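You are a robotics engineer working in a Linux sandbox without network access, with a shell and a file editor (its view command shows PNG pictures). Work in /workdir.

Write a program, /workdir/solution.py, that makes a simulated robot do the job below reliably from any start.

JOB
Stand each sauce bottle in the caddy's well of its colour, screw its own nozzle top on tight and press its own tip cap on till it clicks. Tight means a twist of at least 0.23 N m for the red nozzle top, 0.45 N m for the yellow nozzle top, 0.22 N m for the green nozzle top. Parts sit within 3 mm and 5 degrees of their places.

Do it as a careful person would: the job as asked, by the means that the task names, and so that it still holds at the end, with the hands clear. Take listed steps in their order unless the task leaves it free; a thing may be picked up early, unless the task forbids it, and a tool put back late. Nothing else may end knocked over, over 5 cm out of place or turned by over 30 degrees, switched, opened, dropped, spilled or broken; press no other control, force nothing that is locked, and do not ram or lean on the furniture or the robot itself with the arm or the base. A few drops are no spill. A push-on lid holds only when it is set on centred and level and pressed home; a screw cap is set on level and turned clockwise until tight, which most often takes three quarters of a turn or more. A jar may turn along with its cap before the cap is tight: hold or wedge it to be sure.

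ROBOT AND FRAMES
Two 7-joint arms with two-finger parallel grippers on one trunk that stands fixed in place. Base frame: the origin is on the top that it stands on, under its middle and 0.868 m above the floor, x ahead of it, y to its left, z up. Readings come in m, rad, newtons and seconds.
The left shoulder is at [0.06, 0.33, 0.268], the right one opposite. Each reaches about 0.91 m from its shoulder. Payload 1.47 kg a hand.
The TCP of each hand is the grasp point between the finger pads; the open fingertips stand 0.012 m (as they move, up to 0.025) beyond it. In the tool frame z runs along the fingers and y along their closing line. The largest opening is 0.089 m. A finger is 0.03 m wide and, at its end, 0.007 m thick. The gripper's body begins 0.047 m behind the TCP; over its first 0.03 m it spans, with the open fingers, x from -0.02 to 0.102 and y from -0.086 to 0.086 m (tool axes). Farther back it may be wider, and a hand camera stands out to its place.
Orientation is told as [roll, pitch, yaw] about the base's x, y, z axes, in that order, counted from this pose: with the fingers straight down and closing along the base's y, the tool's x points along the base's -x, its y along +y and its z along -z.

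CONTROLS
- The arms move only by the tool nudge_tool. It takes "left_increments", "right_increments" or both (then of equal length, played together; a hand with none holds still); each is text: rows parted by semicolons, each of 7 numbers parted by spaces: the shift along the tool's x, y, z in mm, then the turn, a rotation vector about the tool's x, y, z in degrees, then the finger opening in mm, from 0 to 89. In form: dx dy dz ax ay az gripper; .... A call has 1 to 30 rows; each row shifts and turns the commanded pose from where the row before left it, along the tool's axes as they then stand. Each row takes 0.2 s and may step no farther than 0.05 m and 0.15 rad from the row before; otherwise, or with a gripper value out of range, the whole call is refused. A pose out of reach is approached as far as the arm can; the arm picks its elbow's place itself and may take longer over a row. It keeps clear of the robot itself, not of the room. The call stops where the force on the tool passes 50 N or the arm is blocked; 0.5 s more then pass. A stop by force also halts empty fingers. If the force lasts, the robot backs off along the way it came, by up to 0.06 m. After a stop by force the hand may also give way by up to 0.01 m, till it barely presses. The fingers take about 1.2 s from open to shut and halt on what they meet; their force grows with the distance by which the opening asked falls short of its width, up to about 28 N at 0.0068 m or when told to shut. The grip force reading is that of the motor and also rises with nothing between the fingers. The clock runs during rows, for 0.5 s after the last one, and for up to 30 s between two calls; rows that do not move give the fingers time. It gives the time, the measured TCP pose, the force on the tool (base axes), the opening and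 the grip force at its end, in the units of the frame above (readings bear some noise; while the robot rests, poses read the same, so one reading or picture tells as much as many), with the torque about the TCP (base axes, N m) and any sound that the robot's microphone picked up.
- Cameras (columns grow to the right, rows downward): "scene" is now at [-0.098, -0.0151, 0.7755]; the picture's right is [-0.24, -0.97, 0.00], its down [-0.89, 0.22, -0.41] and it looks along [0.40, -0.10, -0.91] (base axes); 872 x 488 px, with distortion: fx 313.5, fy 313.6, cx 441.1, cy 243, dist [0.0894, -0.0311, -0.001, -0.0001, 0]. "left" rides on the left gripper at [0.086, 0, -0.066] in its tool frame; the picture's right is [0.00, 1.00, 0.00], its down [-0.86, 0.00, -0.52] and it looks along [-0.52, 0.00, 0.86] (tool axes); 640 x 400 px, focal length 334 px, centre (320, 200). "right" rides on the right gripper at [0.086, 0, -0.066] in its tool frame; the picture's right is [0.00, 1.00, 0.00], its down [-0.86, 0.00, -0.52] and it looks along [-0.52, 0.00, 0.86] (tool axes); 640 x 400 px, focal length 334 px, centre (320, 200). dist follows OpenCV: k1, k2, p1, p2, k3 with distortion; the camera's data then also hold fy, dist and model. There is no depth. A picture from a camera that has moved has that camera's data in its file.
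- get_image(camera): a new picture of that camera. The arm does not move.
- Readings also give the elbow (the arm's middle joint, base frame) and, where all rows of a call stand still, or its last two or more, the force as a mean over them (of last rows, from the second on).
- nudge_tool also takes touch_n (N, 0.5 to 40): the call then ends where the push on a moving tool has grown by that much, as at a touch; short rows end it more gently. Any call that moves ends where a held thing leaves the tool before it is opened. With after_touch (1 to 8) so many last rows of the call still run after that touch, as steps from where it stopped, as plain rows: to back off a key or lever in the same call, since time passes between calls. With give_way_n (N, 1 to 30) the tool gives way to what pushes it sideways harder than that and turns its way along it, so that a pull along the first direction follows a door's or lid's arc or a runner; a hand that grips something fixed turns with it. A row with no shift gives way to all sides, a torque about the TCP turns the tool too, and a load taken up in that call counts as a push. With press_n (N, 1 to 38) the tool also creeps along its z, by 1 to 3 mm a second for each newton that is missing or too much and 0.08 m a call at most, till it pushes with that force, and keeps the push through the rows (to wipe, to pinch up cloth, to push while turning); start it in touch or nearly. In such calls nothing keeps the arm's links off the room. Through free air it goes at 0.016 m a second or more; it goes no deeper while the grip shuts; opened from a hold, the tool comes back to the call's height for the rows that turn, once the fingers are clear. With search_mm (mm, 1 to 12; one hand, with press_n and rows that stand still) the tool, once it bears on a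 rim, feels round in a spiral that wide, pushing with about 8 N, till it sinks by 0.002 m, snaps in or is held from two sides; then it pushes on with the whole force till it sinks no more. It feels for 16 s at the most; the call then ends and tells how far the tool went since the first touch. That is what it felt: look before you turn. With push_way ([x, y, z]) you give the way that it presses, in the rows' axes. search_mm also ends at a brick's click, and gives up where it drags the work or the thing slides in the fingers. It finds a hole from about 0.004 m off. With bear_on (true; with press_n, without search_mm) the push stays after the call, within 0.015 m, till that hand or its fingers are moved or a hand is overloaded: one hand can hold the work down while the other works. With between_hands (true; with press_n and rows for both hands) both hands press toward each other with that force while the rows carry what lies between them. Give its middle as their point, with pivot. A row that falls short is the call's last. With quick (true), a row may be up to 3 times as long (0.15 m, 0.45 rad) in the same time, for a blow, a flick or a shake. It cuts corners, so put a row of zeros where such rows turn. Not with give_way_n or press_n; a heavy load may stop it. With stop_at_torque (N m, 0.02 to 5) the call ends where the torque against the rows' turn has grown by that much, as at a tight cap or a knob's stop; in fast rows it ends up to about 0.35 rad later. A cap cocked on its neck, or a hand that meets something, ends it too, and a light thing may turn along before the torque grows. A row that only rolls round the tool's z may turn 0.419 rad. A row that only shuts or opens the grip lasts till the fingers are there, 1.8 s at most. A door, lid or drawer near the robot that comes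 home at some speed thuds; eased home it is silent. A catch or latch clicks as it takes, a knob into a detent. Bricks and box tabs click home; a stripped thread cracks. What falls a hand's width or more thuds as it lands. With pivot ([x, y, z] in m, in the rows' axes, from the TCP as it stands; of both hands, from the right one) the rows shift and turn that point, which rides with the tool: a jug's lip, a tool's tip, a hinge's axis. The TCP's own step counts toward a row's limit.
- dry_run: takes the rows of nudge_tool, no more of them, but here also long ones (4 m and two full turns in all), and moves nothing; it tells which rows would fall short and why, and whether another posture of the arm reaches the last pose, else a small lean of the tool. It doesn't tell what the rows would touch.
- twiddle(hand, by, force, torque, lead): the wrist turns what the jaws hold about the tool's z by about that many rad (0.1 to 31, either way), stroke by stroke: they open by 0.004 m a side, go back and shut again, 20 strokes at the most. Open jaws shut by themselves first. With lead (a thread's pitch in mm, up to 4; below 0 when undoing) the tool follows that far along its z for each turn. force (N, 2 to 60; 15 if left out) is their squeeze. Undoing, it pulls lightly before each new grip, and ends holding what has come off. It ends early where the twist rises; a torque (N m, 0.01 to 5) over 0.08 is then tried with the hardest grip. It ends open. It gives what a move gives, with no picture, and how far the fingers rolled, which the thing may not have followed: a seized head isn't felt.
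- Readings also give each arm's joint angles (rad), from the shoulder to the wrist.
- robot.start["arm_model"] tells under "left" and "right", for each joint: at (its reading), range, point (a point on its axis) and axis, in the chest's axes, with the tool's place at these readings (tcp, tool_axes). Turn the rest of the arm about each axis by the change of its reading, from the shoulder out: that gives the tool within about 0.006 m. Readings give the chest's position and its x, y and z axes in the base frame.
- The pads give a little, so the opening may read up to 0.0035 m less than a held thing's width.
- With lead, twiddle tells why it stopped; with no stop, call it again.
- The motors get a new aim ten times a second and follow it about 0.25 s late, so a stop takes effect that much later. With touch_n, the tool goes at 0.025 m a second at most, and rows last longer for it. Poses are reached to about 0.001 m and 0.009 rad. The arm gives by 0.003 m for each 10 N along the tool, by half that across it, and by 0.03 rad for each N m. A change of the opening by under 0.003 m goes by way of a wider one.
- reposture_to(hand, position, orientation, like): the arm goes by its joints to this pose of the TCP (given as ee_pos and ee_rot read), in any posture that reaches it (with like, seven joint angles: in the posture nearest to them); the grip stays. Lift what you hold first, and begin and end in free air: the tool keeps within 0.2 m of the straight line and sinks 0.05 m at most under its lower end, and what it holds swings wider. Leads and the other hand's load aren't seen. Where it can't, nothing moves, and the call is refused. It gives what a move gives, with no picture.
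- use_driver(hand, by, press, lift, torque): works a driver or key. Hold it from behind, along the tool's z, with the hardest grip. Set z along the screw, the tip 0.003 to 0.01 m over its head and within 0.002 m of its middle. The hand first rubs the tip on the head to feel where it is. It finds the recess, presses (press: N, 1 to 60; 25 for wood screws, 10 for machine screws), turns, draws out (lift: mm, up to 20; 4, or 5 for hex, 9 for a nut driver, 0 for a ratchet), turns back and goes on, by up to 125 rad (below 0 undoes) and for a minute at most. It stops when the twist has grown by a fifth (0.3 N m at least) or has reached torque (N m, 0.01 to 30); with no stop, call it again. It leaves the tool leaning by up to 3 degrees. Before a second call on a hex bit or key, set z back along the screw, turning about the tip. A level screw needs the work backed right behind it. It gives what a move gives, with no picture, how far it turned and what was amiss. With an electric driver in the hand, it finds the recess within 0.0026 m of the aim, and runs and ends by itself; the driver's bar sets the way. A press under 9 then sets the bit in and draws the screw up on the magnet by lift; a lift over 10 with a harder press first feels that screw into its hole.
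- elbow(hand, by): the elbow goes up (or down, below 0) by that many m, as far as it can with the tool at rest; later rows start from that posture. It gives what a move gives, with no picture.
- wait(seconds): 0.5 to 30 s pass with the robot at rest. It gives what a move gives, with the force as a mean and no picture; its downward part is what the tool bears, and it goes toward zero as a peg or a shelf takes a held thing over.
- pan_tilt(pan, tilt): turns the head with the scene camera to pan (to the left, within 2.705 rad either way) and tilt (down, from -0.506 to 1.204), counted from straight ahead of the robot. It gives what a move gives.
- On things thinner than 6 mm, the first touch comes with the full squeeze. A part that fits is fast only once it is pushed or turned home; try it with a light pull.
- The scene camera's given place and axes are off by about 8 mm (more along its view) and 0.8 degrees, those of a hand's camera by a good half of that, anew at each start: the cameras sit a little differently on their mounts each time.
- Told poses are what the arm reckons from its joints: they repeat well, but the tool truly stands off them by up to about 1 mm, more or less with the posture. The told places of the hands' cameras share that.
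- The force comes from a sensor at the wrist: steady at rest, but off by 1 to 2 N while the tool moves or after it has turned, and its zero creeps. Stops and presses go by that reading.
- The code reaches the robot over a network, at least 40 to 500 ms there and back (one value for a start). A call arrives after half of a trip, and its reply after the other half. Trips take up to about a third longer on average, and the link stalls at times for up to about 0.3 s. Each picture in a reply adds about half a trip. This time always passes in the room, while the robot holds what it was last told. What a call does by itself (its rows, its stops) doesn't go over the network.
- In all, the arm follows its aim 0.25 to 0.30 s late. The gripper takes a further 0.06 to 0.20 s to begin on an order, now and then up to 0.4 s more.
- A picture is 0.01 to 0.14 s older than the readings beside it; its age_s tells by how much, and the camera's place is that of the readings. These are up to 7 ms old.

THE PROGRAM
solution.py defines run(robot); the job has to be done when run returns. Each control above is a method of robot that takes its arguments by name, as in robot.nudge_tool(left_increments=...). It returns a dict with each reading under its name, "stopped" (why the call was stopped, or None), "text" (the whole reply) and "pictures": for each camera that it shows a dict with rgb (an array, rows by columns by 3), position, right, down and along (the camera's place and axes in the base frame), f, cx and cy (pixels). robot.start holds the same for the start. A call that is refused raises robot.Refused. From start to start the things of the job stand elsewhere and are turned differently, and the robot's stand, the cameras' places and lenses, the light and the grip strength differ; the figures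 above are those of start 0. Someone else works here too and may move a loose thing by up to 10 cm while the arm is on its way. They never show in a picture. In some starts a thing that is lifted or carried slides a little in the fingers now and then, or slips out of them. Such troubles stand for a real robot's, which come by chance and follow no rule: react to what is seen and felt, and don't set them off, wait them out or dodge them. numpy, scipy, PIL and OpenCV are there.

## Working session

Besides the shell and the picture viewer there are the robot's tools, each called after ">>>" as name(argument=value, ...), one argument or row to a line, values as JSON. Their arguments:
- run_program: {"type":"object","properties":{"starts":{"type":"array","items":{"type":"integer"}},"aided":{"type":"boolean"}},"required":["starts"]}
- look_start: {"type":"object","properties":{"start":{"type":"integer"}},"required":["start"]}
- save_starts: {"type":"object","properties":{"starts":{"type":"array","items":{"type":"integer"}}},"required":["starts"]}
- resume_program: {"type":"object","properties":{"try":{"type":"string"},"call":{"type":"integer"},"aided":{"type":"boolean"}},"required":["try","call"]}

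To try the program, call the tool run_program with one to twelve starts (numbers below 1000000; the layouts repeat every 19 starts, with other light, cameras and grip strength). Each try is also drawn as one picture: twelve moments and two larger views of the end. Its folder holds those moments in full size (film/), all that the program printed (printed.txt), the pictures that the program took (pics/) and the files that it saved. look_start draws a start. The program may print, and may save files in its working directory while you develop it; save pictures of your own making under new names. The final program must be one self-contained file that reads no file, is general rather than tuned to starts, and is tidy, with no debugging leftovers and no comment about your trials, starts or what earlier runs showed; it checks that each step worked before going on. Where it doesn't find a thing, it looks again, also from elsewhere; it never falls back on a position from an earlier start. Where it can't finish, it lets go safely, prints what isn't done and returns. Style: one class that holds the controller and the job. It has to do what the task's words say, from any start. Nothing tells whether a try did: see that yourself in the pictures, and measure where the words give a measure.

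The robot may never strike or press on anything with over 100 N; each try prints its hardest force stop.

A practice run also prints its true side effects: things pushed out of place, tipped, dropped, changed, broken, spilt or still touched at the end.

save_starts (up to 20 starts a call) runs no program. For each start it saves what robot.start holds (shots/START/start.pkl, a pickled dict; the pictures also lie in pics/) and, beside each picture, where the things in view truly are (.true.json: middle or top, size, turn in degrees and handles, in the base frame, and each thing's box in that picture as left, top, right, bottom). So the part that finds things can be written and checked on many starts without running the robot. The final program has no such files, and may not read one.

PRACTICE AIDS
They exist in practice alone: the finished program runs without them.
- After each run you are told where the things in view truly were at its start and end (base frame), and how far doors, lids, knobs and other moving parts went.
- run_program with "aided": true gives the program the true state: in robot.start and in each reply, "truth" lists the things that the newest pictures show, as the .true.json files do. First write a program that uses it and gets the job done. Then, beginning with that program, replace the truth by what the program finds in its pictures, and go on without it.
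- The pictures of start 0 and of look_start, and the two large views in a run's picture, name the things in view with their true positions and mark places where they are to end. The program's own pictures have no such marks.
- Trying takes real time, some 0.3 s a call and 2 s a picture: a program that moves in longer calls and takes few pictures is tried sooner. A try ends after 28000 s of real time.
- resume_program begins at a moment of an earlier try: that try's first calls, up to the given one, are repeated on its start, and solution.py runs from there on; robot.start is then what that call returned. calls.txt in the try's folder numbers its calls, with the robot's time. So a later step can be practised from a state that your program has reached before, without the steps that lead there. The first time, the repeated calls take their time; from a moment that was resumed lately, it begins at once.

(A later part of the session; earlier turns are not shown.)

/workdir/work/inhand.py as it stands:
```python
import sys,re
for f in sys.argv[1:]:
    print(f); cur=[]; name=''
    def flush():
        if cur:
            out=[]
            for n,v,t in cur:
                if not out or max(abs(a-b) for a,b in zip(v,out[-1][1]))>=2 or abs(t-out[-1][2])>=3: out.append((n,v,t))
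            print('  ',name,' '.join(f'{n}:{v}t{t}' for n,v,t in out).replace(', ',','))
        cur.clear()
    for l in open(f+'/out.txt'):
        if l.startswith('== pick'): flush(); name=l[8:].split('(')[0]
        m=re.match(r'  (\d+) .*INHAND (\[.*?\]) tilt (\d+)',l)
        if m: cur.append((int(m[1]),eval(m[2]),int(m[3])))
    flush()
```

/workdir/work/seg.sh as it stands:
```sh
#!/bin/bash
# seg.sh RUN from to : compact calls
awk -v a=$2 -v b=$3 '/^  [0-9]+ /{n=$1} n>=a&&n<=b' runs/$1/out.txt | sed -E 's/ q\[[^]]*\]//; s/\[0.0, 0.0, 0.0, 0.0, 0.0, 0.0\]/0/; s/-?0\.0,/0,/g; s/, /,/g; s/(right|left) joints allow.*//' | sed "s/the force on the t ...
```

>>> run_program(
  starts=[20,21,22,23,24,26,27,29,31,34],
  aided=true,
)

```text
start 20: the program ran to its end; ended at 651 s after 372 calls; force stops 0; side effects: none; picture: runs/019_start20/film.png
truly, at the start (base frame, m): red sauce bottle middle [0.287, -0.527, 0.073], turned -177.0 degrees; yellow sauce bottle middle [0.149, -0.213, 0.073], turned -26.0 degrees; green sauce bottle middle [0.132, -0.1, 0.073], turned -77.0 degrees; red nozzle top middle [0.343, 0.089, 0.025], turned -171.0 degrees; red tip cap middle [0.222, -0.603, 0.011], turned -177.0 degrees; yellow nozzle top middle [0.076, -0.495, 0.025], turned -19.0 degrees; yellow tip cap middle [0.34, -0.135, 0.011], turned 16.0 degrees; green nozzle top middle [0.166, -0.39, 0.025], turned -112.0 degrees; green tip cap middle [0.282, -0.635, 0.011], turned -56.0 degrees; fork middle [0.59, -0.121, 0.025], turned 68.0 degrees; fork middle [0.641, -0.102, 0.022], turned 144.0 degrees; fork middle [0.498, -0.234, 0.022], turned 20.0 degrees; fork middle [0.658, -0.225, 0.022], turned -34.0 degrees; large wooden board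 middle [0.604, -0.263, 0.006], turned -90.0 degrees; spoon middle [0.678, -0.272, 0.018], turned -15.0 degrees; slotted spoon middle [0.53, -0.347, 0.022], turned -105.0 degrees
truly, at the end (base frame, m): red sauce bottle middle [0.286, -0.243, 0.08], turned -126.0 degrees; yellow sauce bottle middle [0.135, -0.58, 0.073], turned -86.0 degrees; green sauce bottle middle [0.286, -0.418, 0.08], turned 149.0 degrees; red nozzle top middle [0.286, -0.243, 0.162], turned -142.0 degrees; red tip cap middle [0.286, -0.243, 0.182], turned -117.0 degrees; yellow nozzle top middle [0.06, -0.654, 0.025], turned -19.0 degrees; yellow tip cap middle [0.34, -0.135, 0.011], turned 16.0 degrees; green nozzle top middle [0.286, -0.418, 0.162], turned 169.0 degrees; green tip cap middle [0.286, -0.418, 0.182], turned -26.0 degrees
The green nozzle top took a twist of 0.37 N m.
Trouble: the caddy is not where it was.
Trouble: the caddy is not where it was.
Trouble: the caddy is not where it was.
Trouble: the caddy is not where it was.
Trouble: the caddy is not where it was.
The red nozzle top took a twist of 0.38 N m.
Not done: yellow sauce bottle, yellow nozzle top, yellow tip cap.

start 21: the program ran to its end; ended at 837 s after 478 calls; force stops 0; side effects: none; picture: runs/019_start21/film.png
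truly, at the start (base frame, m): red sauce bottle middle [0.229, -0.536, 0.073], turned 1.0 degrees; yellow sauce bottle middle [0.304, -0.12, 0.073], turned 103.0 degrees; green sauce bottle middle [0.224, 0.094, 0.073], turned -13.0 degrees; red nozzle top middle [0.226, -0.084, 0.025], turned -29.0 degrees; red tip cap middle [0.274, -0.627, 0.011], turned 2.0 degrees; yellow nozzle top middle [0.178, -0.405, 0.025], turned 32.0 degrees; yellow tip cap middle [0.18, -0.267, 0.011], turned 34.0 degrees; green nozzle top middle [0.232, -0.736, 0.025], turned -9.0 degrees; green tip cap middle [0.049, -0.573, 0.011], turned 171.0 degrees; fork middle [0.59, -0.121, 0.025], turned 68.0 degrees; fork middle [0.641, -0.102, 0.022], turned 144.0 degrees; fork middle [0.498, -0.234, 0.022], turned 20.0 degrees; large wooden board middle [0.604, -0.263, 0.006], turned -90.0 degrees; fork middle [0.658, -0.225, 0.022], turned -34.0 degrees; slotted spoon middle [0.53, -0.347, 0.022], turned -105.0 degrees; spoon middle [0.678, -0.272, 0.018], turned -15.0 degrees
truly, at the end (base frame, m): red sauce bottle middle [0.285, -0.242, 0.08], turned 121.0 degrees; yellow sauce bottle middle [0.283, -0.331, 0.08], turned 132.0 degrees; green sauce bottle middle [0.286, -0.417, 0.08], turned -62.0 degrees; red nozzle top middle [0.285, -0.242, 0.162], turned 44.0 degrees; red tip cap middle [0.285, -0.242, 0.182], turned 78.0 degrees; yellow nozzle top middle [0.283, -0.331, 0.162], turned 145.0 degrees; yellow tip cap middle [0.283, -0.331, 0.182], turned -6.0 degrees; green nozzle top middle [0.286, -0.417, 0.162], turned 38.0 degrees; green tip cap middle [0.286, -0.417, 0.182], turned -144.0 degrees
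The green nozzle top took a twist of 0.39 N m.
The yellow nozzle top took a twist of 0.73 N m.
The red nozzle top took a twist of 0.40 N m.
All done.

start 22: the program ran to its end; ended at 1687 s after 1070 calls; force stops 0; side effects: none; picture: runs/019_start22/film.png
truly, at the start (base frame, m): red sauce bottle middle [0.171, -0.195, 0.073], turned -44.0 degrees; yellow sauce bottle middle [0.184, -0.095, 0.073], turned -169.0 degrees; green sauce bottle middle [0.179, 0.121, 0.073], turned 158.0 degrees; red nozzle top middle [0.226, 0.036, 0.025], turned -90.0 degrees; red tip cap middle [0.175, -0.444, 0.011], turned -179.0 degrees; yellow nozzle top middle [0.218, -0.384, 0.025], turned -8.0 degrees; yellow tip cap middle [0.099, -0.086, 0.011], turned 97.0 degrees; green nozzle top middle [0.258, -0.457, 0.025], turned 104.0 degrees; green tip cap middle [0.353, -0.349, 0.011], turned -90.0 degrees; fork middle [0.498, -0.084, 0.022], turned 20.0 degrees; fork middle [0.59, 0.029, 0.025], turned 68.0 degrees; large wooden board middle [0.605, -0.113, 0.006], turned -90.0 degrees; slotted spoon middle [0.53, -0.197, 0.022], turned -105.0 degrees; fork middle [0.641, 0.048, 0.022], turned 144.0 degrees; fork middle [0.658, -0.075, 0.022], turned -34.0 degrees; bottle caddy middle [0.285, -0.18, 0.026], turned -90.0 degrees
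truly, at the end (base frame, m): red sauce bottle middle [0.21, -0.55, 0.073], turned -134.0 degrees; yellow sauce bottle middle [0.286, -0.179, 0.08], turned 156.0 degrees; green sauce bottle middle [0.249, 0.191, 0.026], turned 136.0 degrees; red nozzle top middle [0.226, 0.036, 0.025], turned -90.0 degrees; red tip cap middle [0.315, -0.583, 0.011], turned 136.0 degrees; yellow nozzle top middle [0.286, -0.179, 0.162], turned -16.0 degrees; yellow tip cap middle [0.286, -0.179, 0.182], turned -127.0 degrees; green nozzle top middle [0.286, -0.476, 0.025], turned 119.0 degrees; green tip cap middle [0.256, -0.656, 0.011], turned -150.0 degrees
Trouble: the green sauce bottle slipped out.
Trouble: the green sauce bottle was not found.
Trouble: the green sauce bottle was not found.
Trouble: the green sauce bottle was not found.
Trouble: the green sauce bottle was not found.
The yellow nozzle top took a twist of 0.70 N m.
Trouble: the caddy is not where it was.
Trouble: the caddy is not where it was.
Trouble: the caddy is not where it was.
Trouble: the caddy is not where it was.
Trouble: the caddy is not where it was.
Not done: red sauce bottle, red nozzle top, red tip cap, green sauce bottle, green nozzle top, green tip cap.

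start 23: the program ran to its end; ended at 841 s after 490 calls; force stops 0; side effects: none; picture: runs/019_start23/film.png
truly, at the start (base frame, m): red sauce bottle middle [0.327, -0.394, 0.073], turned 161.0 degrees; yellow sauce bottle middle [0.139, -0.103, 0.073], turned -176.0 degrees; green sauce bottle middle [0.386, 0.227, 0.073], turned -118.0 degrees; red nozzle top middle [0.255, 0.077, 0.025], turned 37.0 degrees; red tip cap middle [0.307, -0.526, 0.011], turned -158.0 degrees; yellow nozzle top middle [0.192, -0.458, 0.025], turned -67.0 degrees; yellow tip cap middle [0.171, -0.04, 0.011], turned 0.0 degrees; green nozzle top middle [0.185, -0.336, 0.025], turned 40.0 degrees; green tip cap middle [0.218, -0.567, 0.011], turned -111.0 degrees; fork middle [0.498, -0.084, 0.022], turned 20.0 degrees; fork middle [0.59, 0.029, 0.025], turned 68.0 degrees; large wooden board middle [0.604, -0.113, 0.006], turned -90.0 degrees; fork middle [0.641, 0.048, 0.022], turned 144.0 degrees; slotted spoon middle [0.53, -0.197, 0.022], turned -105.0 degrees; fork middle [0.658, -0.075, 0.022], turned -34.0 degrees; bottle caddy middle [0.285, -0.18, 0.026], turned -90.0 degrees
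truly, at the end (base frame, m): red sauce bottle middle [0.284, -0.091, 0.08], turned 118.0 degrees; yellow sauce bottle middle [0.286, -0.181, 0.08], turned 115.0 degrees; green sauce bottle middle [0.285, -0.267, 0.08], turned -179.0 degrees; red nozzle top middle [0.284, -0.091, 0.162], turned -14.0 degrees; red tip cap middle [0.284, -0.091, 0.182], turned -83.0 degrees; yellow nozzle top middle [0.286, -0.181, 0.162], turned -49.0 degrees; yellow tip cap middle [0.286, -0.181, 0.182], turned -30.0 degrees; green nozzle top middle [0.285, -0.267, 0.162], turned -93.0 degrees; green tip cap middle [0.285, -0.267, 0.182], turned -42.0 degrees
Trouble: there is no room for the hand.
The green nozzle top took a twist of 0.37 N m.
The yellow nozzle top took a twist of 0.72 N m.
The red nozzle top took a twist of 0.40 N m.
All done.

start 24: the program ran to its end; ended at 739 s after 421 calls; force stops 0; side effects: none; picture: runs/019_start24/film.png
truly, at the start (base frame, m): red sauce bottle middle [0.136, -0.185, 0.073], turned 6.0 degrees; yellow sauce bottle middle [0.318, 0.096, 0.073], turned -12.0 degrees; green sauce bottle middle [0.161, 0.13, 0.073], turned 33.0 degrees; red nozzle top middle [0.188, -0.058, 0.025], turned 81.0 degrees; red tip cap middle [0.167, -0.314, 0.011], turned 45.0 degrees; yellow nozzle top middle [0.213, -0.569, 0.025], turned 37.0 degrees; yellow tip cap middle [0.201, -0.264, 0.011], turned 7.0 degrees; green nozzle top middle [0.273, -0.705, 0.025], turned 123.0 degrees; green tip cap middle [0.265, -0.448, 0.011], turned 140.0 degrees; fork middle [0.498, -0.134, 0.022], turned 20.0 degrees; fork middle [0.59, -0.021, 0.025], turned 68.0 degrees; fork middle [0.641, -0.002, 0.022], turned 144.0 degrees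; large wooden board middle [0.605, -0.163, 0.006], turned -90.0 degrees; slotted spoon middle [0.53, -0.247, 0.022], turned -105.0 degrees; fork middle [0.658, -0.125, 0.022], turned -34.0 degrees; bottle caddy middle [0.285, -0.23, 0.026], turned -90.0 degrees
truly, at the end (base frame, m): red sauce bottle middle [0.288, -0.49, 0.073], turned -54.0 degrees; yellow sauce bottle middle [0.287, -0.227, 0.08], turned 45.0 degrees; green sauce bottle middle [0.286, -0.316, 0.08], turned -6.0 degrees; red nozzle top middle [0.188, -0.058, 0.025], turned 81.0 degrees; red tip cap middle [0.167, -0.314, 0.011], turned 45.0 degrees; yellow nozzle top middle [0.287, -0.227, 0.162], turned 165.0 degrees; yellow tip cap middle [0.287, -0.227, 0.182], turned -68.0 degrees; green nozzle top middle [0.286, -0.316, 0.162], turned -150.0 degrees; green tip cap middle [0.286, -0.316, 0.182], turned 169.0 degrees
Trouble: reposture_to was refused: it found no way there; nothing moved.
Trouble: there is no room for the hand.
The green nozzle top took a twist of 0.36 N m.
The yellow nozzle top took a twist of 0.71 N m.
Trouble: the caddy is not where it was.
Trouble: the caddy is not where it was.
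Trouble: the caddy is not where it was.
Trouble: the caddy is not where it was.
Trouble: the caddy is not where it was.
Not done: red sauce bottle, red nozzle top, red tip cap.

start 26: the program ran to its end; ended at 907 s after 447 calls; force stops 0; side effects: none; picture: runs/019_start26/film.png
truly, at the start (base frame, m): red sauce bottle middle [0.333, -0.523, 0.073], turned -81.0 degrees; yellow sauce bottle middle [0.081, -0.077, 0.073], turned 15.0 degrees; green sauce bottle middle [0.19, -0.09, 0.073], turned -179.0 degrees; red nozzle top middle [0.286, -0.116, 0.025], turned -48.0 degrees; red tip cap middle [0.176, -0.418, 0.011], turned -24.0 degrees; yellow nozzle top middle [0.132, -0.747, 0.025], turned -53.0 degrees; yellow tip cap middle [0.216, 0.032, 0.011], turned -136.0 degrees; green nozzle top middle [0.183, -0.591, 0.025], turned 167.0 degrees; green tip cap middle [0.264, -0.592, 0.011], turned -174.0 degrees; fork middle [0.59, -0.121, 0.025], turned 68.0 degrees; fork middle [0.498, -0.234, 0.022], turned 20.0 degrees; fork middle [0.641, -0.102, 0.022], turned 144.0 degrees; bottle caddy middle [0.285, -0.33, 0.026], turned -90.0 degrees; large wooden board middle [0.604, -0.263, 0.006], turned -90.0 degrees; fork middle [0.658, -0.225, 0.022], turned -34.0 degrees; slotted spoon middle [0.53, -0.347, 0.022], turned -105.0 degrees
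truly, at the end (base frame, m): red sauce bottle middle [0.285, -0.24, 0.08], turned -117.0 degrees; yellow sauce bottle middle [0.286, -0.331, 0.08], turned -68.0 degrees; green sauce bottle middle [0.285, -0.416, 0.08], turned 110.0 degrees; red nozzle top middle [0.285, -0.24, 0.162], turned -46.0 degrees; red tip cap middle [0.285, -0.24, 0.182], turned 38.0 degrees; yellow nozzle top middle [0.286, -0.331, 0.162], turned 69.0 degrees; yellow tip cap middle [0.286, -0.331, 0.182], turned -162.0 degrees; green nozzle top middle [0.285, -0.416, 0.162], turned 135.0 degrees; green tip cap middle [0.285, -0.416, 0.182], turned -143.0 degrees
The green nozzle top took a twist of 0.36 N m.
The yellow nozzle top took a twist of 0.69 N m.
The red nozzle top took a twist of 0.38 N m.
All done.

start 27: the program ran to its end; ended at 701 s after 384 calls; force stops 0; side effects: none; picture: runs/019_start27/film.png
truly, at the start (base frame, m): red sauce bottle middle [0.307, -0.461, 0.073], turned -93.0 degrees; yellow sauce bottle middle [0.288, -0.049, 0.073], turned 116.0 degrees; green sauce bottle middle [0.187, -0.216, 0.073], turned -26.0 degrees; red nozzle top middle [0.087, 0.064, 0.025], turned 10.0 degrees; red tip cap middle [0.249, -0.546, 0.011], turned 124.0 degrees; yellow nozzle top middle [0.337, -0.6, 0.025], turned -18.0 degrees; yellow tip cap middle [0.192, -0.126, 0.011], turned -151.0 degrees; green nozzle top middle [0.182, -0.329, 0.025], turned 21.0 degrees; green tip cap middle [0.191, -0.44, 0.011], turned -35.0 degrees; fork middle [0.59, -0.071, 0.025], turned 68.0 degrees; fork middle [0.498, -0.184, 0.022], turned 20.0 degrees; fork middle [0.641, -0.052, 0.022], turned 144.0 degrees; large wooden board middle [0.605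, -0.213, 0.006], turned -90.0 degrees; fork middle [0.658, -0.175, 0.022], turned -34.0 degrees; slotted spoon middle [0.53, -0.297, 0.022], turned -105.0 degrees; bottle caddy middle [0.285, -0.28, 0.026], turned -90.0 degrees
truly, at the end (base frame, m): red sauce bottle middle [0.286, -0.19, 0.08], turned -85.0 degrees; yellow sauce bottle middle [0.286, -0.28, 0.08], turned 78.0 degrees; green sauce bottle middle [0.242, -0.656, 0.073], turned -56.0 degrees; red nozzle top middle [0.286, -0.19, 0.162], turned 41.0 degrees; red tip cap middle [0.286, -0.19, 0.182], turned -146.0 degrees; yellow nozzle top middle [0.286, -0.28, 0.162], turned -17.0 degrees; yellow tip cap middle [0.286, -0.28, 0.182], turned 163.0 degrees; green nozzle top middle [0.165, -0.583, 0.025], turned -54.0 degrees; green tip cap middle [0.059, -0.596, 0.011], turned -65.0 degrees
Trouble: the caddy is not where it was.
Trouble: the caddy is not where it was.
Trouble: the caddy is not where it was.
Trouble: the caddy is not where it was.
Trouble: the caddy is not where it was.
The yellow nozzle top took a twist of 0.72 N m.
The red nozzle top took a twist of 0.38 N m.
Not done: green sauce bottle, green nozzle top, green tip cap.

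start 29: the program ran to its end; ended at 219 s after 362 calls; force stops 0; side effects: green sauce tip is still touched; picture: runs/019_start29/film.png
truly, at the start (base frame, m): red sauce bottle middle [0.178, -0.214, 0.073], turned -51.0 degrees; yellow sauce bottle middle [0.134, -0.032, 0.073], turned -131.0 degrees; green sauce bottle middle [0.232, -0.025, 0.073], turned 20.0 degrees; red nozzle top middle [0.316, -0.03, 0.025], turned 36.0 degrees; red tip cap middle [0.295, -0.541, 0.011], turned -97.0 degrees; yellow nozzle top middle [0.147, -0.623, 0.025], turned 160.0 degrees; yellow tip cap middle [0.163, 0.065, 0.011], turned -145.0 degrees; green nozzle top middle [0.391, -0.527, 0.025], turned -61.0 degrees; green tip cap middle [0.211, -0.336, 0.011], turned -75.0 degrees; fork middle [0.498, -0.134, 0.022], turned 20.0 degrees; fork middle [0.59, -0.021, 0.025], turned 68.0 degrees; fork middle [0.641, -0.002, 0.022], turned 144.0 degrees; large wooden board middle [0.604, -0.163, 0.006], turned -90.0 degrees; fork middle [0.658, -0.125, 0.022], turned -34.0 degrees; slotted spoon middle [0.53, -0.247, 0.022], turned -105.0 degrees; bottle caddy middle [0.285, -0.23, 0.026], turned -90.0 degrees
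truly, at the end (base frame, m): red sauce bottle middle [0.178, -0.214, 0.073], turned -51.0 degrees; yellow sauce bottle middle [0.134, -0.032, 0.073], turned -131.0 degrees; green sauce bottle middle [0.232, -0.025, 0.073], turned 20.0 degrees; red nozzle top middle [0.316, -0.03, 0.025], turned 36.0 degrees; red tip cap middle [0.295, -0.541, 0.011], turned -97.0 degrees; yellow tip cap middle [0.163, 0.065, 0.011], turned -145.0 degrees; green nozzle top middle [0.391, -0.527, 0.025], turned -61.0 degrees; green tip cap middle [0.453, -0.514, 0.313], turned -99.0 degrees; slotted spoon middle [0.53, -0.247, 0.022], turned -105.0 degrees; bottle caddy middle [0.285, -0.23, 0.026], turned -90.0 degrees
ouble: reposture_to was refused: it found no way there; nothing moved.
Trouble: reposture_to was refused: it found no way there; nothing moved.
Trouble: reposture_to was refused: it found no way there; nothing moved.
Trouble: reposture_to was refused: it found no way there; nothing moved.
Trouble: reposture_to was refused: it found no way there; nothing moved.
Trouble: reposture_to was refused: it found no way there; nothing moved.
Trouble: reposture_to was refused: it found no way there; nothing moved.
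Trouble: reposture_to was refused: it found no way there; nothing moved.
Trouble: reposture_to was refused: it found no way there; nothing moved.
Trouble: reposture_to was refused: it found no way there; nothing moved.
Trouble: reposture_to was refused: it found no way there; nothing moved.
Trouble: reposture_to was refused: it found no way there; nothing moved.
Trouble: reposture_to was refused: it found no way there; nothing moved.
Trouble: reposture_to was refused: it found no way there; nothing moved.
Trouble: reposture_to was refused: it found no way there; nothing moved.
Trouble: reposture_to was refused: it found no way there; nothing moved.
Trouble: reposture_to was refused: it found no way there; nothing moved.
Trouble: reposture_to was refused: it found no way there; nothing moved.
Trouble: reposture_to was refused: it found no way there; nothing moved.
Trouble: reposture_to was refused: it found no way there; nothing moved.
Trouble: reposture_to was refused: it found no way there; nothing moved.
Trouble: reposture_to was refused: it found no way there; nothing moved.
Trouble: reposture_to was refused: it found no way there; nothing moved.
Trouble: reposture_to was refused: it found no way there; nothing moved.
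Trouble: reposture_to was refused: it found no way there; nothing moved.
Trouble: reposture_to was refused: it found no way there; nothing moved.
Trouble: reposture_to was refused: it found no way there; nothing moved.
Trouble: reposture_to was refused: it found no way there; nothing moved.
Trouble: reposture_to was refused: it found no way there; nothing moved.
Trouble: reposture_to was refused: it found no way there; nothing moved.
Trouble: reposture_to was refused: it found no way there; nothing moved.
Trouble: reposture_to was refused: it found no way there; nothing moved.
Not done: red sauce bottle, red nozzle top, red tip cap, yellow sauce bottle, yellow nozzle top, yellow tip cap, green sauce bottle, green nozzle top, green tip cap.

start 31: the program ran to its end; ended at 1934 s after 987 calls; force stops 0; side effects: green sauce nozzle is still touched; picture: runs/019_start31/film.png
truly, at the start (base frame, m): red sauce bottle middle [0.327, -0.437, 0.073], turned -108.0 degrees; yellow sauce bottle middle [0.328, -0.015, 0.073], turned 87.0 degrees; green sauce bottle middle [0.149, -0.265, 0.073], turned -78.0 degrees; red nozzle top middle [0.146, 0.069, 0.025], turned 61.0 degrees; red tip cap middle [0.345, -0.515, 0.011], turned -174.0 degrees; yellow nozzle top middle [0.168, -0.339, 0.025], turned -94.0 degrees; yellow tip cap middle [0.296, 0.087, 0.011], turned 17.0 degrees; slotted spoon middle [0.53, -0.247, 0.022], turned -105.0 degrees; fork middle [0.498, -0.134, 0.022], turned 20.0 degrees; fork middle [0.59, -0.021, 0.025], turned 68.0 degrees; fork middle [0.641, -0.002, 0.022], turned 144.0 degrees; bottle caddy middle [0.285, -0.23, 0.026], turned -90.0 degrees; large wooden board middle [0.605, -0.163, 0.006], turned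 -90.0 degrees; fork middle [0.658, -0.125, 0.022], turned -34.0 degrees; spoon middle [0.678, -0.172, 0.018], turned -15.0 degrees
truly, at the end (base frame, m): red sauce bottle middle [0.327, -0.437, 0.073], turned -108.0 degrees; yellow sauce bottle middle [0.328, -0.015, 0.073], turned 87.0 degrees; green sauce bottle middle [0.149, -0.265, 0.073], turned -78.0 degrees; red nozzle top middle [0.146, 0.069, 0.025], turned 61.0 degrees; red tip cap middle [0.345, -0.515, 0.011], turned -174.0 degrees; yellow nozzle top middle [0.168, -0.339, 0.025], turned -94.0 degrees; yellow tip cap middle [0.296, 0.087, 0.011], turned 17.0 degrees; green nozzle top middle [0.126, -0.404, 0.034], turned -21.0 degrees; bottle caddy middle [0.285, -0.23, 0.026], turned -90.0 degrees; slotted spoon middle [0.53, -0.247, 0.022], turned -105.0 degrees
Trouble: no free way for the right arm.
Trouble: the green nozzle top was not found.
Trouble: no free way for the right arm.
Trouble: no free way for the right arm.
Trouble: no free way for the right arm.
Trouble: no free way for the right arm.
Trouble: no free way for the right arm.
Trouble: no free way for the right arm.
Trouble: no free way for the right arm.
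Trouble: no free way for the right arm.
Trouble: no free way for the right arm.
Trouble: no free way for the right arm.
Trouble: no free way for the right arm.
Trouble: no free way for the right arm.
Trouble: no free way for the right arm.
Trouble: no free way for the right arm.
Trouble: no free way for the right arm.
Trouble: no free way for the right arm.
Trouble: no free way for the right arm.
Trouble: no free way for the right arm.
Trouble: no free way for the right arm.
Trouble: no free way for the right arm.
Trouble: no free way for the right arm.
Trouble: no free way for the right arm.
Trouble: no free way for the right arm.
Trouble: no free way for the right arm.
Trouble: no free way for the right arm.
Trouble: no free way for the right arm.
Trouble: no free way for the right arm.
Trouble: no free way for the right arm.
Trouble: no free way for the right arm.
Trouble: no free way for the right arm.
Trouble: no free way for the right arm.
Trouble: no free way for the right arm.
Trouble: no free way for the right arm.
Trouble: no free way for the right arm.
Trouble: no free way for the right arm.
Not done: red sauce bottle, red nozzle top, red tip cap, yellow sauce bottle, yellow nozzle top, yellow tip cap, green sauce bottle, green nozzle top, green tip cap.

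start 34: the program ran to its end; ended at 723 s after 399 calls; force stops 0; side effects: none; picture: runs/019_start34/film.png
truly, at the start (base frame, m): red sauce bottle middle [0.054, -0.198, 0.073], turned -103.0 degrees; yellow sauce bottle middle [0.248, 0.09, 0.073], turned 12.0 degrees; green sauce bottle middle [0.163, 0.098, 0.073], turned -176.0 degrees; red nozzle top middle [0.109, -0.123, 0.025], turned -176.0 degrees; red tip cap middle [0.116, -0.237, 0.011], turned 52.0 degrees; yellow nozzle top middle [0.215, -0.549, 0.025], turned -147.0 degrees; yellow tip cap middle [0.168, -0.073, 0.011], turned -168.0 degrees; green nozzle top middle [0.273, -0.644, 0.025], turned 162.0 degrees; green tip cap middle [0.218, -0.631, 0.011], turned 77.0 degrees; fork middle [0.448, -0.084, 0.022], turned 20.0 degrees; fork middle [0.54, 0.029, 0.025], turned 68.0 degrees; large wooden board middle [0.554, -0.113, 0.006], turned -90.0 degrees; fork middle [0.608, -0.075, 0.022], turned -34.0 degrees; fork middle [0.591, 0.048, 0.022], turned 144.0 degrees; slotted spoon middle [0.48, -0.197, 0.022], turned -105.0 degrees; spoon middle [0.628, -0.122, 0.018], turned -15.0 degrees
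truly, at the end (base frame, m): red sauce bottle middle [0.257, -0.504, 0.073], turned -163.0 degrees; yellow sauce bottle middle [0.236, -0.181, 0.08], turned -21.0 degrees; green sauce bottle middle [0.233, -0.27, 0.08], turned 174.0 degrees; red nozzle top middle [0.059, -0.67, 0.025], turned 79.0 degrees; red tip cap middle [0.149, -0.716, 0.011], turned -83.0 degrees; yellow nozzle top middle [0.236, -0.181, 0.162], turned -54.0 degrees; yellow tip cap middle [0.236, -0.181, 0.182], turned 132.0 degrees; green nozzle top middle [0.233, -0.27, 0.162], turned -158.0 degrees; green tip cap middle [0.233, -0.27, 0.182], turned 107.0 degrees
Trouble: there is no room for the hand.
The green nozzle top took a twist of 0.37 N m.
The yellow nozzle top took a twist of 0.72 N m.
Trouble: the caddy is not where it was.
Trouble: the caddy is not where it was.
Trouble: the caddy is not where it was.
Trouble: the caddy is not where it was.
Trouble: the caddy is not where it was.
Not done: red sauce bottle, red nozzle top, red tip cap.
```

```bash
cd /workdir; awk 'NR%6==1' work/mon.log | head -40; for s in 20 21 22 23 24 26 27 29 31 34; do echo $s $(tail -1 runs/019_start$s/out.txt) $(grep -o '^  [0-9]* \[[0-9.]*|[0-9]*\]' runs/019_start$s/out.txt | tail -1); done; python3 work/inhand.py runs/019_start* | cut -c1-330
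```

```text
20 cpu 77.710910663 rss 237 372 [651.1|1002]
21 cpu 85.148326757 rss 229 478 [837.3|1241]
22 cpu 157.501166488 rss 230 1070 [1686.7|1917]
23 cpu 85.346126778 rss 236 490 [841.0|1238]
24 cpu 82.008332919 rss 239 421 [738.5|1145]
26 cpu 81.069268194 rss 231 447 [907.2|1285]
27 cpu 83.89919797 rss 229 384 [700.5|1098]
29 cpu 86.688558517 rss 240 72 [111.5|171]
31 cpu 874.322507241 rss 233 987 [1933.6|3343]
34 cpu 86.355047698 rss 247 399 [722.5|1127]
runs/019_start20
   right green nozzle top  48:[2,0,8]t0
   right yellow nozzle top  67:[-1,0,8]t0
   right green sauce bottle  86:[7,-1,34]t0
   right green nozzle top  110:[0,0,1]t0
   right green tip cap  183:[-1,0,17]t0 196:[1,0,17]t1
   right yellow sauce bottle  211:[17,0,30]t0 228:[17,0,29]t12 229:[17,0,29]t0
   right red sauce bottle  245:[-1,0,37]t0 246:[-1,0,36]t8 247:[-1,0,37]t0
   right red nozzle top  273:[1,0,1]t0 274:[1,0,1]t8 275:[1,0,1]t0
   right red tip cap  353:[-2,0,18]t0 368:[0,0,18]t1
runs/019_start21
   right yellow nozzle top  42:[1,0,8]t0
   right yellow tip cap  69:[7,0,21]t0 70:[8,0,21]t3 72:[9,1,20]t0
   right green sauce bottle  92:[0,0,36]t0 93:[0,0,36]t12 94:[1,0,36]t0
   right green nozzle top  124:[-1,0,2]t0 125:[0,0,2]t6 126:[0,1,2]t0 128:[0,0,-3]t0
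   right green tip cap  205:[1,0,17]t0
   right yellow sauce bottle  233:[0,0,35]t0
   right yellow nozzle top  258:[1,0,2]t0
   right yellow tip cap  338:[1,1,17]t0 339:[0,0,17]t3 350:[0,0,17]t0
   right red sauce bottle  365:[6,0,35]t0 366:[6,0,35]t10 367:[6,-1,35]t0
   right red nozzle top  386:[0,0,2]t0
   right red tip cap  460:[1,0,17]t0
runs/019_start22
   right green nozzle top  37:[-2,0,7]t0
   right yellow nozzle top  55:[-3,0,9]t0
   right yellow tip cap  76:[1,-1,20]t0 77:[1,0,19]t3 79:[1,0,19]t0
   right red tip cap  97:[-4,-1,21]t0 98:[-4,0,21]t7 99:[-5,0,21]t0
   right green tip cap  117:[-2,0,18]t0
   right green sauce bottle  137:[94,25,264]t90
   right yellow sauce bottle  905:[6,1,34]t0 908:[6,0,35]t15 911:[6,0,35]t0
   right yellow nozzle top  933:[0,0,3]t0 934:[-1,1,1]t0
   right yellow tip cap  1016:[-2,0,18]t0
   right red sauce bottle  1044:[15,0,31]t0 1061:[15,0,31]t4 1062:[15,1,31]t0
runs/019_start23
   right green nozzle top  72:[1,0,7]t0 73:[1,0,7]t5 74:[1,0,8]t0
   right yellow nozzle top  91:[2,0,7]t0 92:[2,0,6]t6 93:[1,-1,7]t0
   right green sauce bottle  110:[0,-1,36]t0 111:[0,0,36]t15 112:[-1,0,35]t12 113:[0,-1,35]t0
   right green nozzle top  146:[0,0,2]t0
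   right green tip cap  220:[0,0,17]t0
   right yellow sauce bottle  246:[-5,0,37]t0
   right yellow nozzle top  265:[0,0,1]t0
   right yellow tip cap  341:[0,0,18]t0
   right red sauce bottle  368:[0,0,35]t0
   right red nozzle top  392:[-1,0,2]t0
   right red tip cap  470:[1,-1,16]t0
runs/019_start24
   right green tip cap  45:[5,0,21]t0
   right yellow tip cap  64:[-4,0,22]t0
   right green sauce bottle  110:[-1,0,35]t0 111:[-1,1,35]t9 112:[-1,0,36]t0
   right green nozzle top  135:[1,1,1]t0 136:[1,1,1]t6 137:[0,1,1]t0 168:[1,-1,1]t0
   right green tip cap  228:[0,0,17]t0
   right yellow sauce bottle  257:[1,1,36]t0 258:[1,0,36]t9 259:[0,1,36]t0
   right yellow nozzle top  282:[1,0,1]t0
   right yellow tip cap  368:[-1,0,18]t0
   right red sauce bottle  395:[17,1,30]t0 412:[16,1,30]t5 413:[17,1,30]t0
runs/019_start26
   right red tip cap  41:[-9,0,19]t0
   right green sauce bottle  59:[5,0,35]t0 64:[5,0,34]t3
   right green nozzle top  91:[1,0,2]t0
   right green tip cap  166:[1,0,17]t0
   right yellow sauce bottle  194:[-5,0,38]t1 198:[-5,0,39]t14 201:[-5,-1,39]t1
   right yellow nozzle top  218:[1,0,2]t0 219:[0,0,1]t4 220:[0,0,1]t0
   right yellow tip cap  299:[1,-1,17]t0
   right red sauce bottle  329:[1,0,36]t0
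   right red nozzle top  354:[2,0,1]t0 360:[0,0,1]t0
   right red tip cap  428:[0,0,17]t1
runs/019_start27
   right green nozzle top  42:[2,0,7]t0
   right green tip cap  61:[-7,0,21]t0
   right red nozzle top  81:[-1,-1,6]t0
   right green sauce bottle  100:[17,-1,31]t0 101:[17,1,30]t0
   right yellow sauce bottle  136:[1,0,35]t0
   right yellow nozzle top  160:[1,0,1]t0 161:[1,0,2]t5 162:[1,-1,1]t0
   right yellow tip cap  237:[-1,0,18]t0
   right red sauce bottle  264:[1,0,36]t0 265:[1,0,36]t5 266:[1,0,36]t0
   right red nozzle top  288:[0,0,2]t0
   right red tip cap  365:[0,0,17]t0
runs/019_start29
   right green tip cap  71:[1,0,17]t0 72:[1,0,17]t57
runs/019_start31
   right green nozzle top  68:[0,-1,8]t0
runs/019_start34
   right yellow tip cap  36:[0,0,17]t0 37:[0,0,18]t5 38:[0,0,17]t0
   right red nozzle top  58:[-2,0,8]t0 59:[-2,0,7]t3 60:[-1,-1,8]t0
   right red tip cap  83:[-7,0,21]t1
   right green sauce bottle  101:[0,0,36]t0 102:[1,0,36]t5 103:[1,0,36]t0
   right green nozzle top  126:[0,0,1]t0 127:[0,0,1]t4 128:[-1,0,0]t0 138:[-1,0,2]t0
   right green tip cap  204:[-2,0,17]t0 205:[-1,0,17]t3 206:[-1,-1,17]t0
   right yellow sauce bottle  233:[-1,0,35]t0
   right yellow nozzle top  261:[-1,0,1]t0 278:[0,-1,3]t0 279:[-1,0,1]t0
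   right yellow tip cap  347:[0,0,17]t0
   right red sauce bottle  374:[16,0,30]t0awk: fatal: cannot open file `work/mon.log' for reading: No such file or directory
```

```bash
cd /workdir && work/seg.sh 019_start22 126 146 260; echo; work/seg.sh 019_start29 66 78 330; echo; grep -m3 REFUSED runs/019_start29/out.txt | cut -c1-500;  grep -E '^  (70|71|72) ' runs/019_start29/out.txt | grep -o 'q\[[^]]*\]'
```

```text
  126 [222.6|357] r repost dq=0.024 -> [0.4831,-0.2717,0.2208] [0.002,-0.002,-3.14] F[-0.4,0.4,0.1] T[-0.06,-0.06,0.0] w0.0359 
  127 [225.6|359] r repost dq=0.353 -> [0.1821,0.1241,0.2019] [0,-0.002,-2.094] F[-0.1,0.2,-0.1] T[-0.04,-0.01,0.0] w0.0359 
== pick right green sauce bottle (call 128,cpu 50)
  129 [227.2|361] r 1r 0 g72  -> [0.1821,0.1242,0.2019] [0,-0.002,-2.094] F[-0.1,-0.2,-0.3] T[0.02,-0.01,-0.01] w0.072 
  130 [229.1|363] r 2r [0.6,-0.6,27.8,0,0.1,0.0] g72  -> [0.182,0.1262,0.1748] [0,0.002,-2.095] F[0.2,-0.3,0.1] T[0.04,0.02,0.01] w0.072 
  132 pic right
     seen right rt 0.97 e2.2 [ 0 -1  0]; gb 0.64 e4.0 [ 1  0 -1]
  133 [232.2|367] r 2r [-5.2,0.4,0.7,0,-0.1,-0.1] g72  -> [0.1794,0.1212,0.1737] [0,0.004,-2.096] F[0,0.2,-0.2] T[-0.03,0,0.0] w0.072 
  134 [235.7|370] r 14r [0.2,0.3,65.4,0,-0.2,-0.1] g72 touch_n=4 -> [0.1789,0.1207,0.1079] [0.002,-0.003,-2.091] F[-0.2,0,0.1] T[0,-0.03,0.0] w0.072 
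  135 [236.8|371] r 2r [0.7,0.3,-0.3,0,0,0.0] g72  -> [0.1801,0.1216,0.1084] [0,-0.004,-2.093] F[-0.3,-0.4,0.2] T[0.06,-0.04,0.0] w0.072 
  136 [238.8|373] r 1r 0 g0  -> [0.18,0.1217,0.1086] [0.001,-0.004,-2.093] F[-0.2,-0.3,0.0] T[0.04,-0.03,0.0] w0.0512 
  137 [241.2|377] r 8r [-0.7,0.2,-185.0,0,0,0.0] g0  -> [0.1798,0.1219,0.2903] [0.002,0,-2.091] F[-0.1,0.3,0.0] T[-0.05,-0.02,0.0] w0.0 STOP row 8 the held thing left the tool; the commanded pose is now the measured one INHAND [94,25,264] tilt 90
##### Trouble: the green sauce bottle slipped out.
== stand_bottle green sauce bottle (call 137,cpu 50)
== take green sauce bottle (call 137,cpu 50)
== look_at  (call 137,cpu 50)
  138 [243.3|380] r repost dq=0.122 -> [0.2386,0.1375,0.2698] [-0.005,0,-2.881] F[-0.4,-0.1,0.1] T[0.01,-0.07,0.0] w0.0 
  141 pic right
     seen right rt 1.00 e2.5 [-1 -1  0]; yb 0.95 e3.9 [-2 -1 -1]
== look_at  (call 141,cpu 51)
  142 [247.0|384] r repost dq=0.009 -> [0.2383,0.1065,0.2701] [0.003,-0.002,2.878] F[-0.4,0.1,0.3] T[-0.02,-0.06,0.0] w0.0 
  145 pic right
     seen right rt 1.00 e2.2 [-1 -1  0]; yb 0.91 e3.5 [-2 -1 -1]
== look_at  (call 145,cpu 52)
  146 [250.7|389] r repost dq=0.037 -> [0.2379,0.1377,0.27] [-0.004,0,-2.88] F[-0.6,0.6,0.1] T[-0.09,-0.08,-0.01] w0.0 

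  66 [101.9|154] r 7r [-0.7,-0.7,152.5,0,-0.2,0.1] g36  -> [0.2089,-0.3369,0.0559] [0,0,-3.14] F[0.8,-0.2,-2.2] T[0.02,0.11,-0.04] w0.0355 
  68 pic right
     seen right rb 0.98 e2.4 [-1  0 -1]; gc 1.00 e1.8 [-2  0 -1]
  69 [105.5|160] r 6r [0.5,-0.8,28.0,0,0,0.1] g36 touch_n=4 -> [0.2099,-0.3359,0.0275] [0,0,-3.14] F[-0.1,0.1,0.1] T[-0.01,-0.03,0.0] w0.0355 
  70 [106.9|162] r 1r 0 g0  -> [0.2098,-0.336,0.0275] [0,0,-3.14] F[-0.3,0.2,0.1] T[-0.02,-0.05,0.0] w0.0163 
  71 [109.2|166] r 8r [0,0,-185.0,0,0,0.0] g0  -> [0.2101,-0.3357,0.2127] [0,0,-3.14] F[-0.2,0.1,-0.1] T[-0.01,-0.04,0.01] w0.0163  INHAND [1,0,17] tilt 0
== set_down right (call 71,cpu 23)
  72 [111.5|171] r repost dq=0.025 -> [0.4394,-0.5089,0.3223] [0.175,0.992,2.984] F[1.6,0,1.1] T[0.04,0.17,-0.07] w0.0163  INHAND [1,0,17] tilt 57
  73 reposture_to REFUSED it found no way there; nothing moved {'hand': 'right','position': [0.4798612097512806,-0.5633066628186824,0.35944273223344275],'orientation': [0.41562633795069814,0.923443684946351,-2.7746708857140043],'like': [-0.31065038201907536,-0.5096148629711068,-0.20228530809570217,2.5200799386140096,0.9063112060
  74 reposture_to REFUSED it found no way there; nothing moved {'hand': 'right','position': [0.4787439527833513,-0.5660373479340227,0.3644063298821776],'orientation': [0.7056369716000781,0.7762458723150307,-2.419140746381408],'like': [-0.3561248635109923,-0.5113089199222417,-0.16000959463678285,2.5163275476489204,0.9359135331960
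  75 reposture_to REFUSED it found no way there; nothing moved {'hand': 'right','position': [0.4782992630733238,-0.5664068596252296,0.3648773615003703],'orientation': [0.8606474077981816,0.5871660050074761,-2.179971790748196],'like': [-0.3670490404601004,-0.511957851780027,-0.14998515954941,2.5166138052882037,0.9401721326264199,
  76 reposture_to REFUSED it found no way there; nothing moved {'hand': 'right','position': [0.48063125460740014,-0.5639580409046002,0.36214081428446954],'orientation': [0.052882284496259535,0.99416008103575,3.0684177874920993],'like': [-0.299590589001077,-0.5105852545737783,-0.2124624421594328,2.5158548111741985,0.9138460733796
  77 reposture_to REFUSED it found no way there; nothing moved {'hand': 'right','position': [0.47965687617677943,-0.5652967260285942,0.3632271725380632],'orientation': [-0.31669812972974576,0.9613076667787732,2.6125601652514567],'like': [-0.3280857420389183,-0.5103257066710103,-0.18644925110417715,2.515829472793383,0.92478367720
##### Trouble: reposture_to was refused: it found no way there; nothing moved.
== relay green tip cap (call 77,cpu 23)
== take green tip cap (call 77,cpu 23)
== look_at  (call 77,cpu 23)
  78 reposture_to REFUSED it found no way there; nothing moved {'hand': 'right','position': [0.4450707431252272,-0.23721544159009514,0.4340549582626186],'orientation': [0.6426338878147357,1.0590064681633997,-1.7392505792476909],'like': [0.22695303407870637,-0.8991838507888887,-0.13621160862735388,2.6398969819936653,0.97215227551

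  73 reposture_to REFUSED it found no way there; nothing moved {'hand': 'right', 'position': [0.4798612097512806, -0.5633066628186824, 0.35944273223344275], 'orientation': [0.41562633795069814, 0.923443684946351, -2.7746708857140043], 'like': [-0.31065038201907536, -0.5096148629711068, -0.20228530809570217, 2.5200799386140096, 0.9063112060351808, 0.2969044134758394, -1.461780285577408]}
  74 reposture_to REFUSED it found no way there; nothing moved {'hand': 'right', 'position': [0.4787439527833513, -0.5660373479340227, 0.3644063298821776], 'orientation': [0.7056369716000781, 0.7762458723150307, -2.419140746381408], 'like': [-0.3561248635109923, -0.5113089199222417, -0.16000959463678285, 2.5163275476489204, 0.935913533196021, 0.2945980292312961, -1.7522436399825856]}
  75 reposture_to REFUSED it found no way there; nothing moved {'hand': 'right', 'position': [0.4782992630733238, -0.5664068596252296, 0.3648773615003703], 'orientation': [0.8606474077981816, 0.5871660050074761, -2.179971790748196], 'like': [-0.3670490404601004, -0.511957851780027, -0.14998515954941, 2.5166138052882037, 0.9401721326264199, 0.2947736354788836, -2.017742956292327]}
q[1.21, -0.23, -1.02, 2.89, 2.64, -0.42, -2.48]
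q[0.97, -0.78, -0.55, 2.64, 2.74, -1.23, -2.44]
q[0.34, -0.65, -0.38, 2.57, 1.85, -0.47, -1.97]
```

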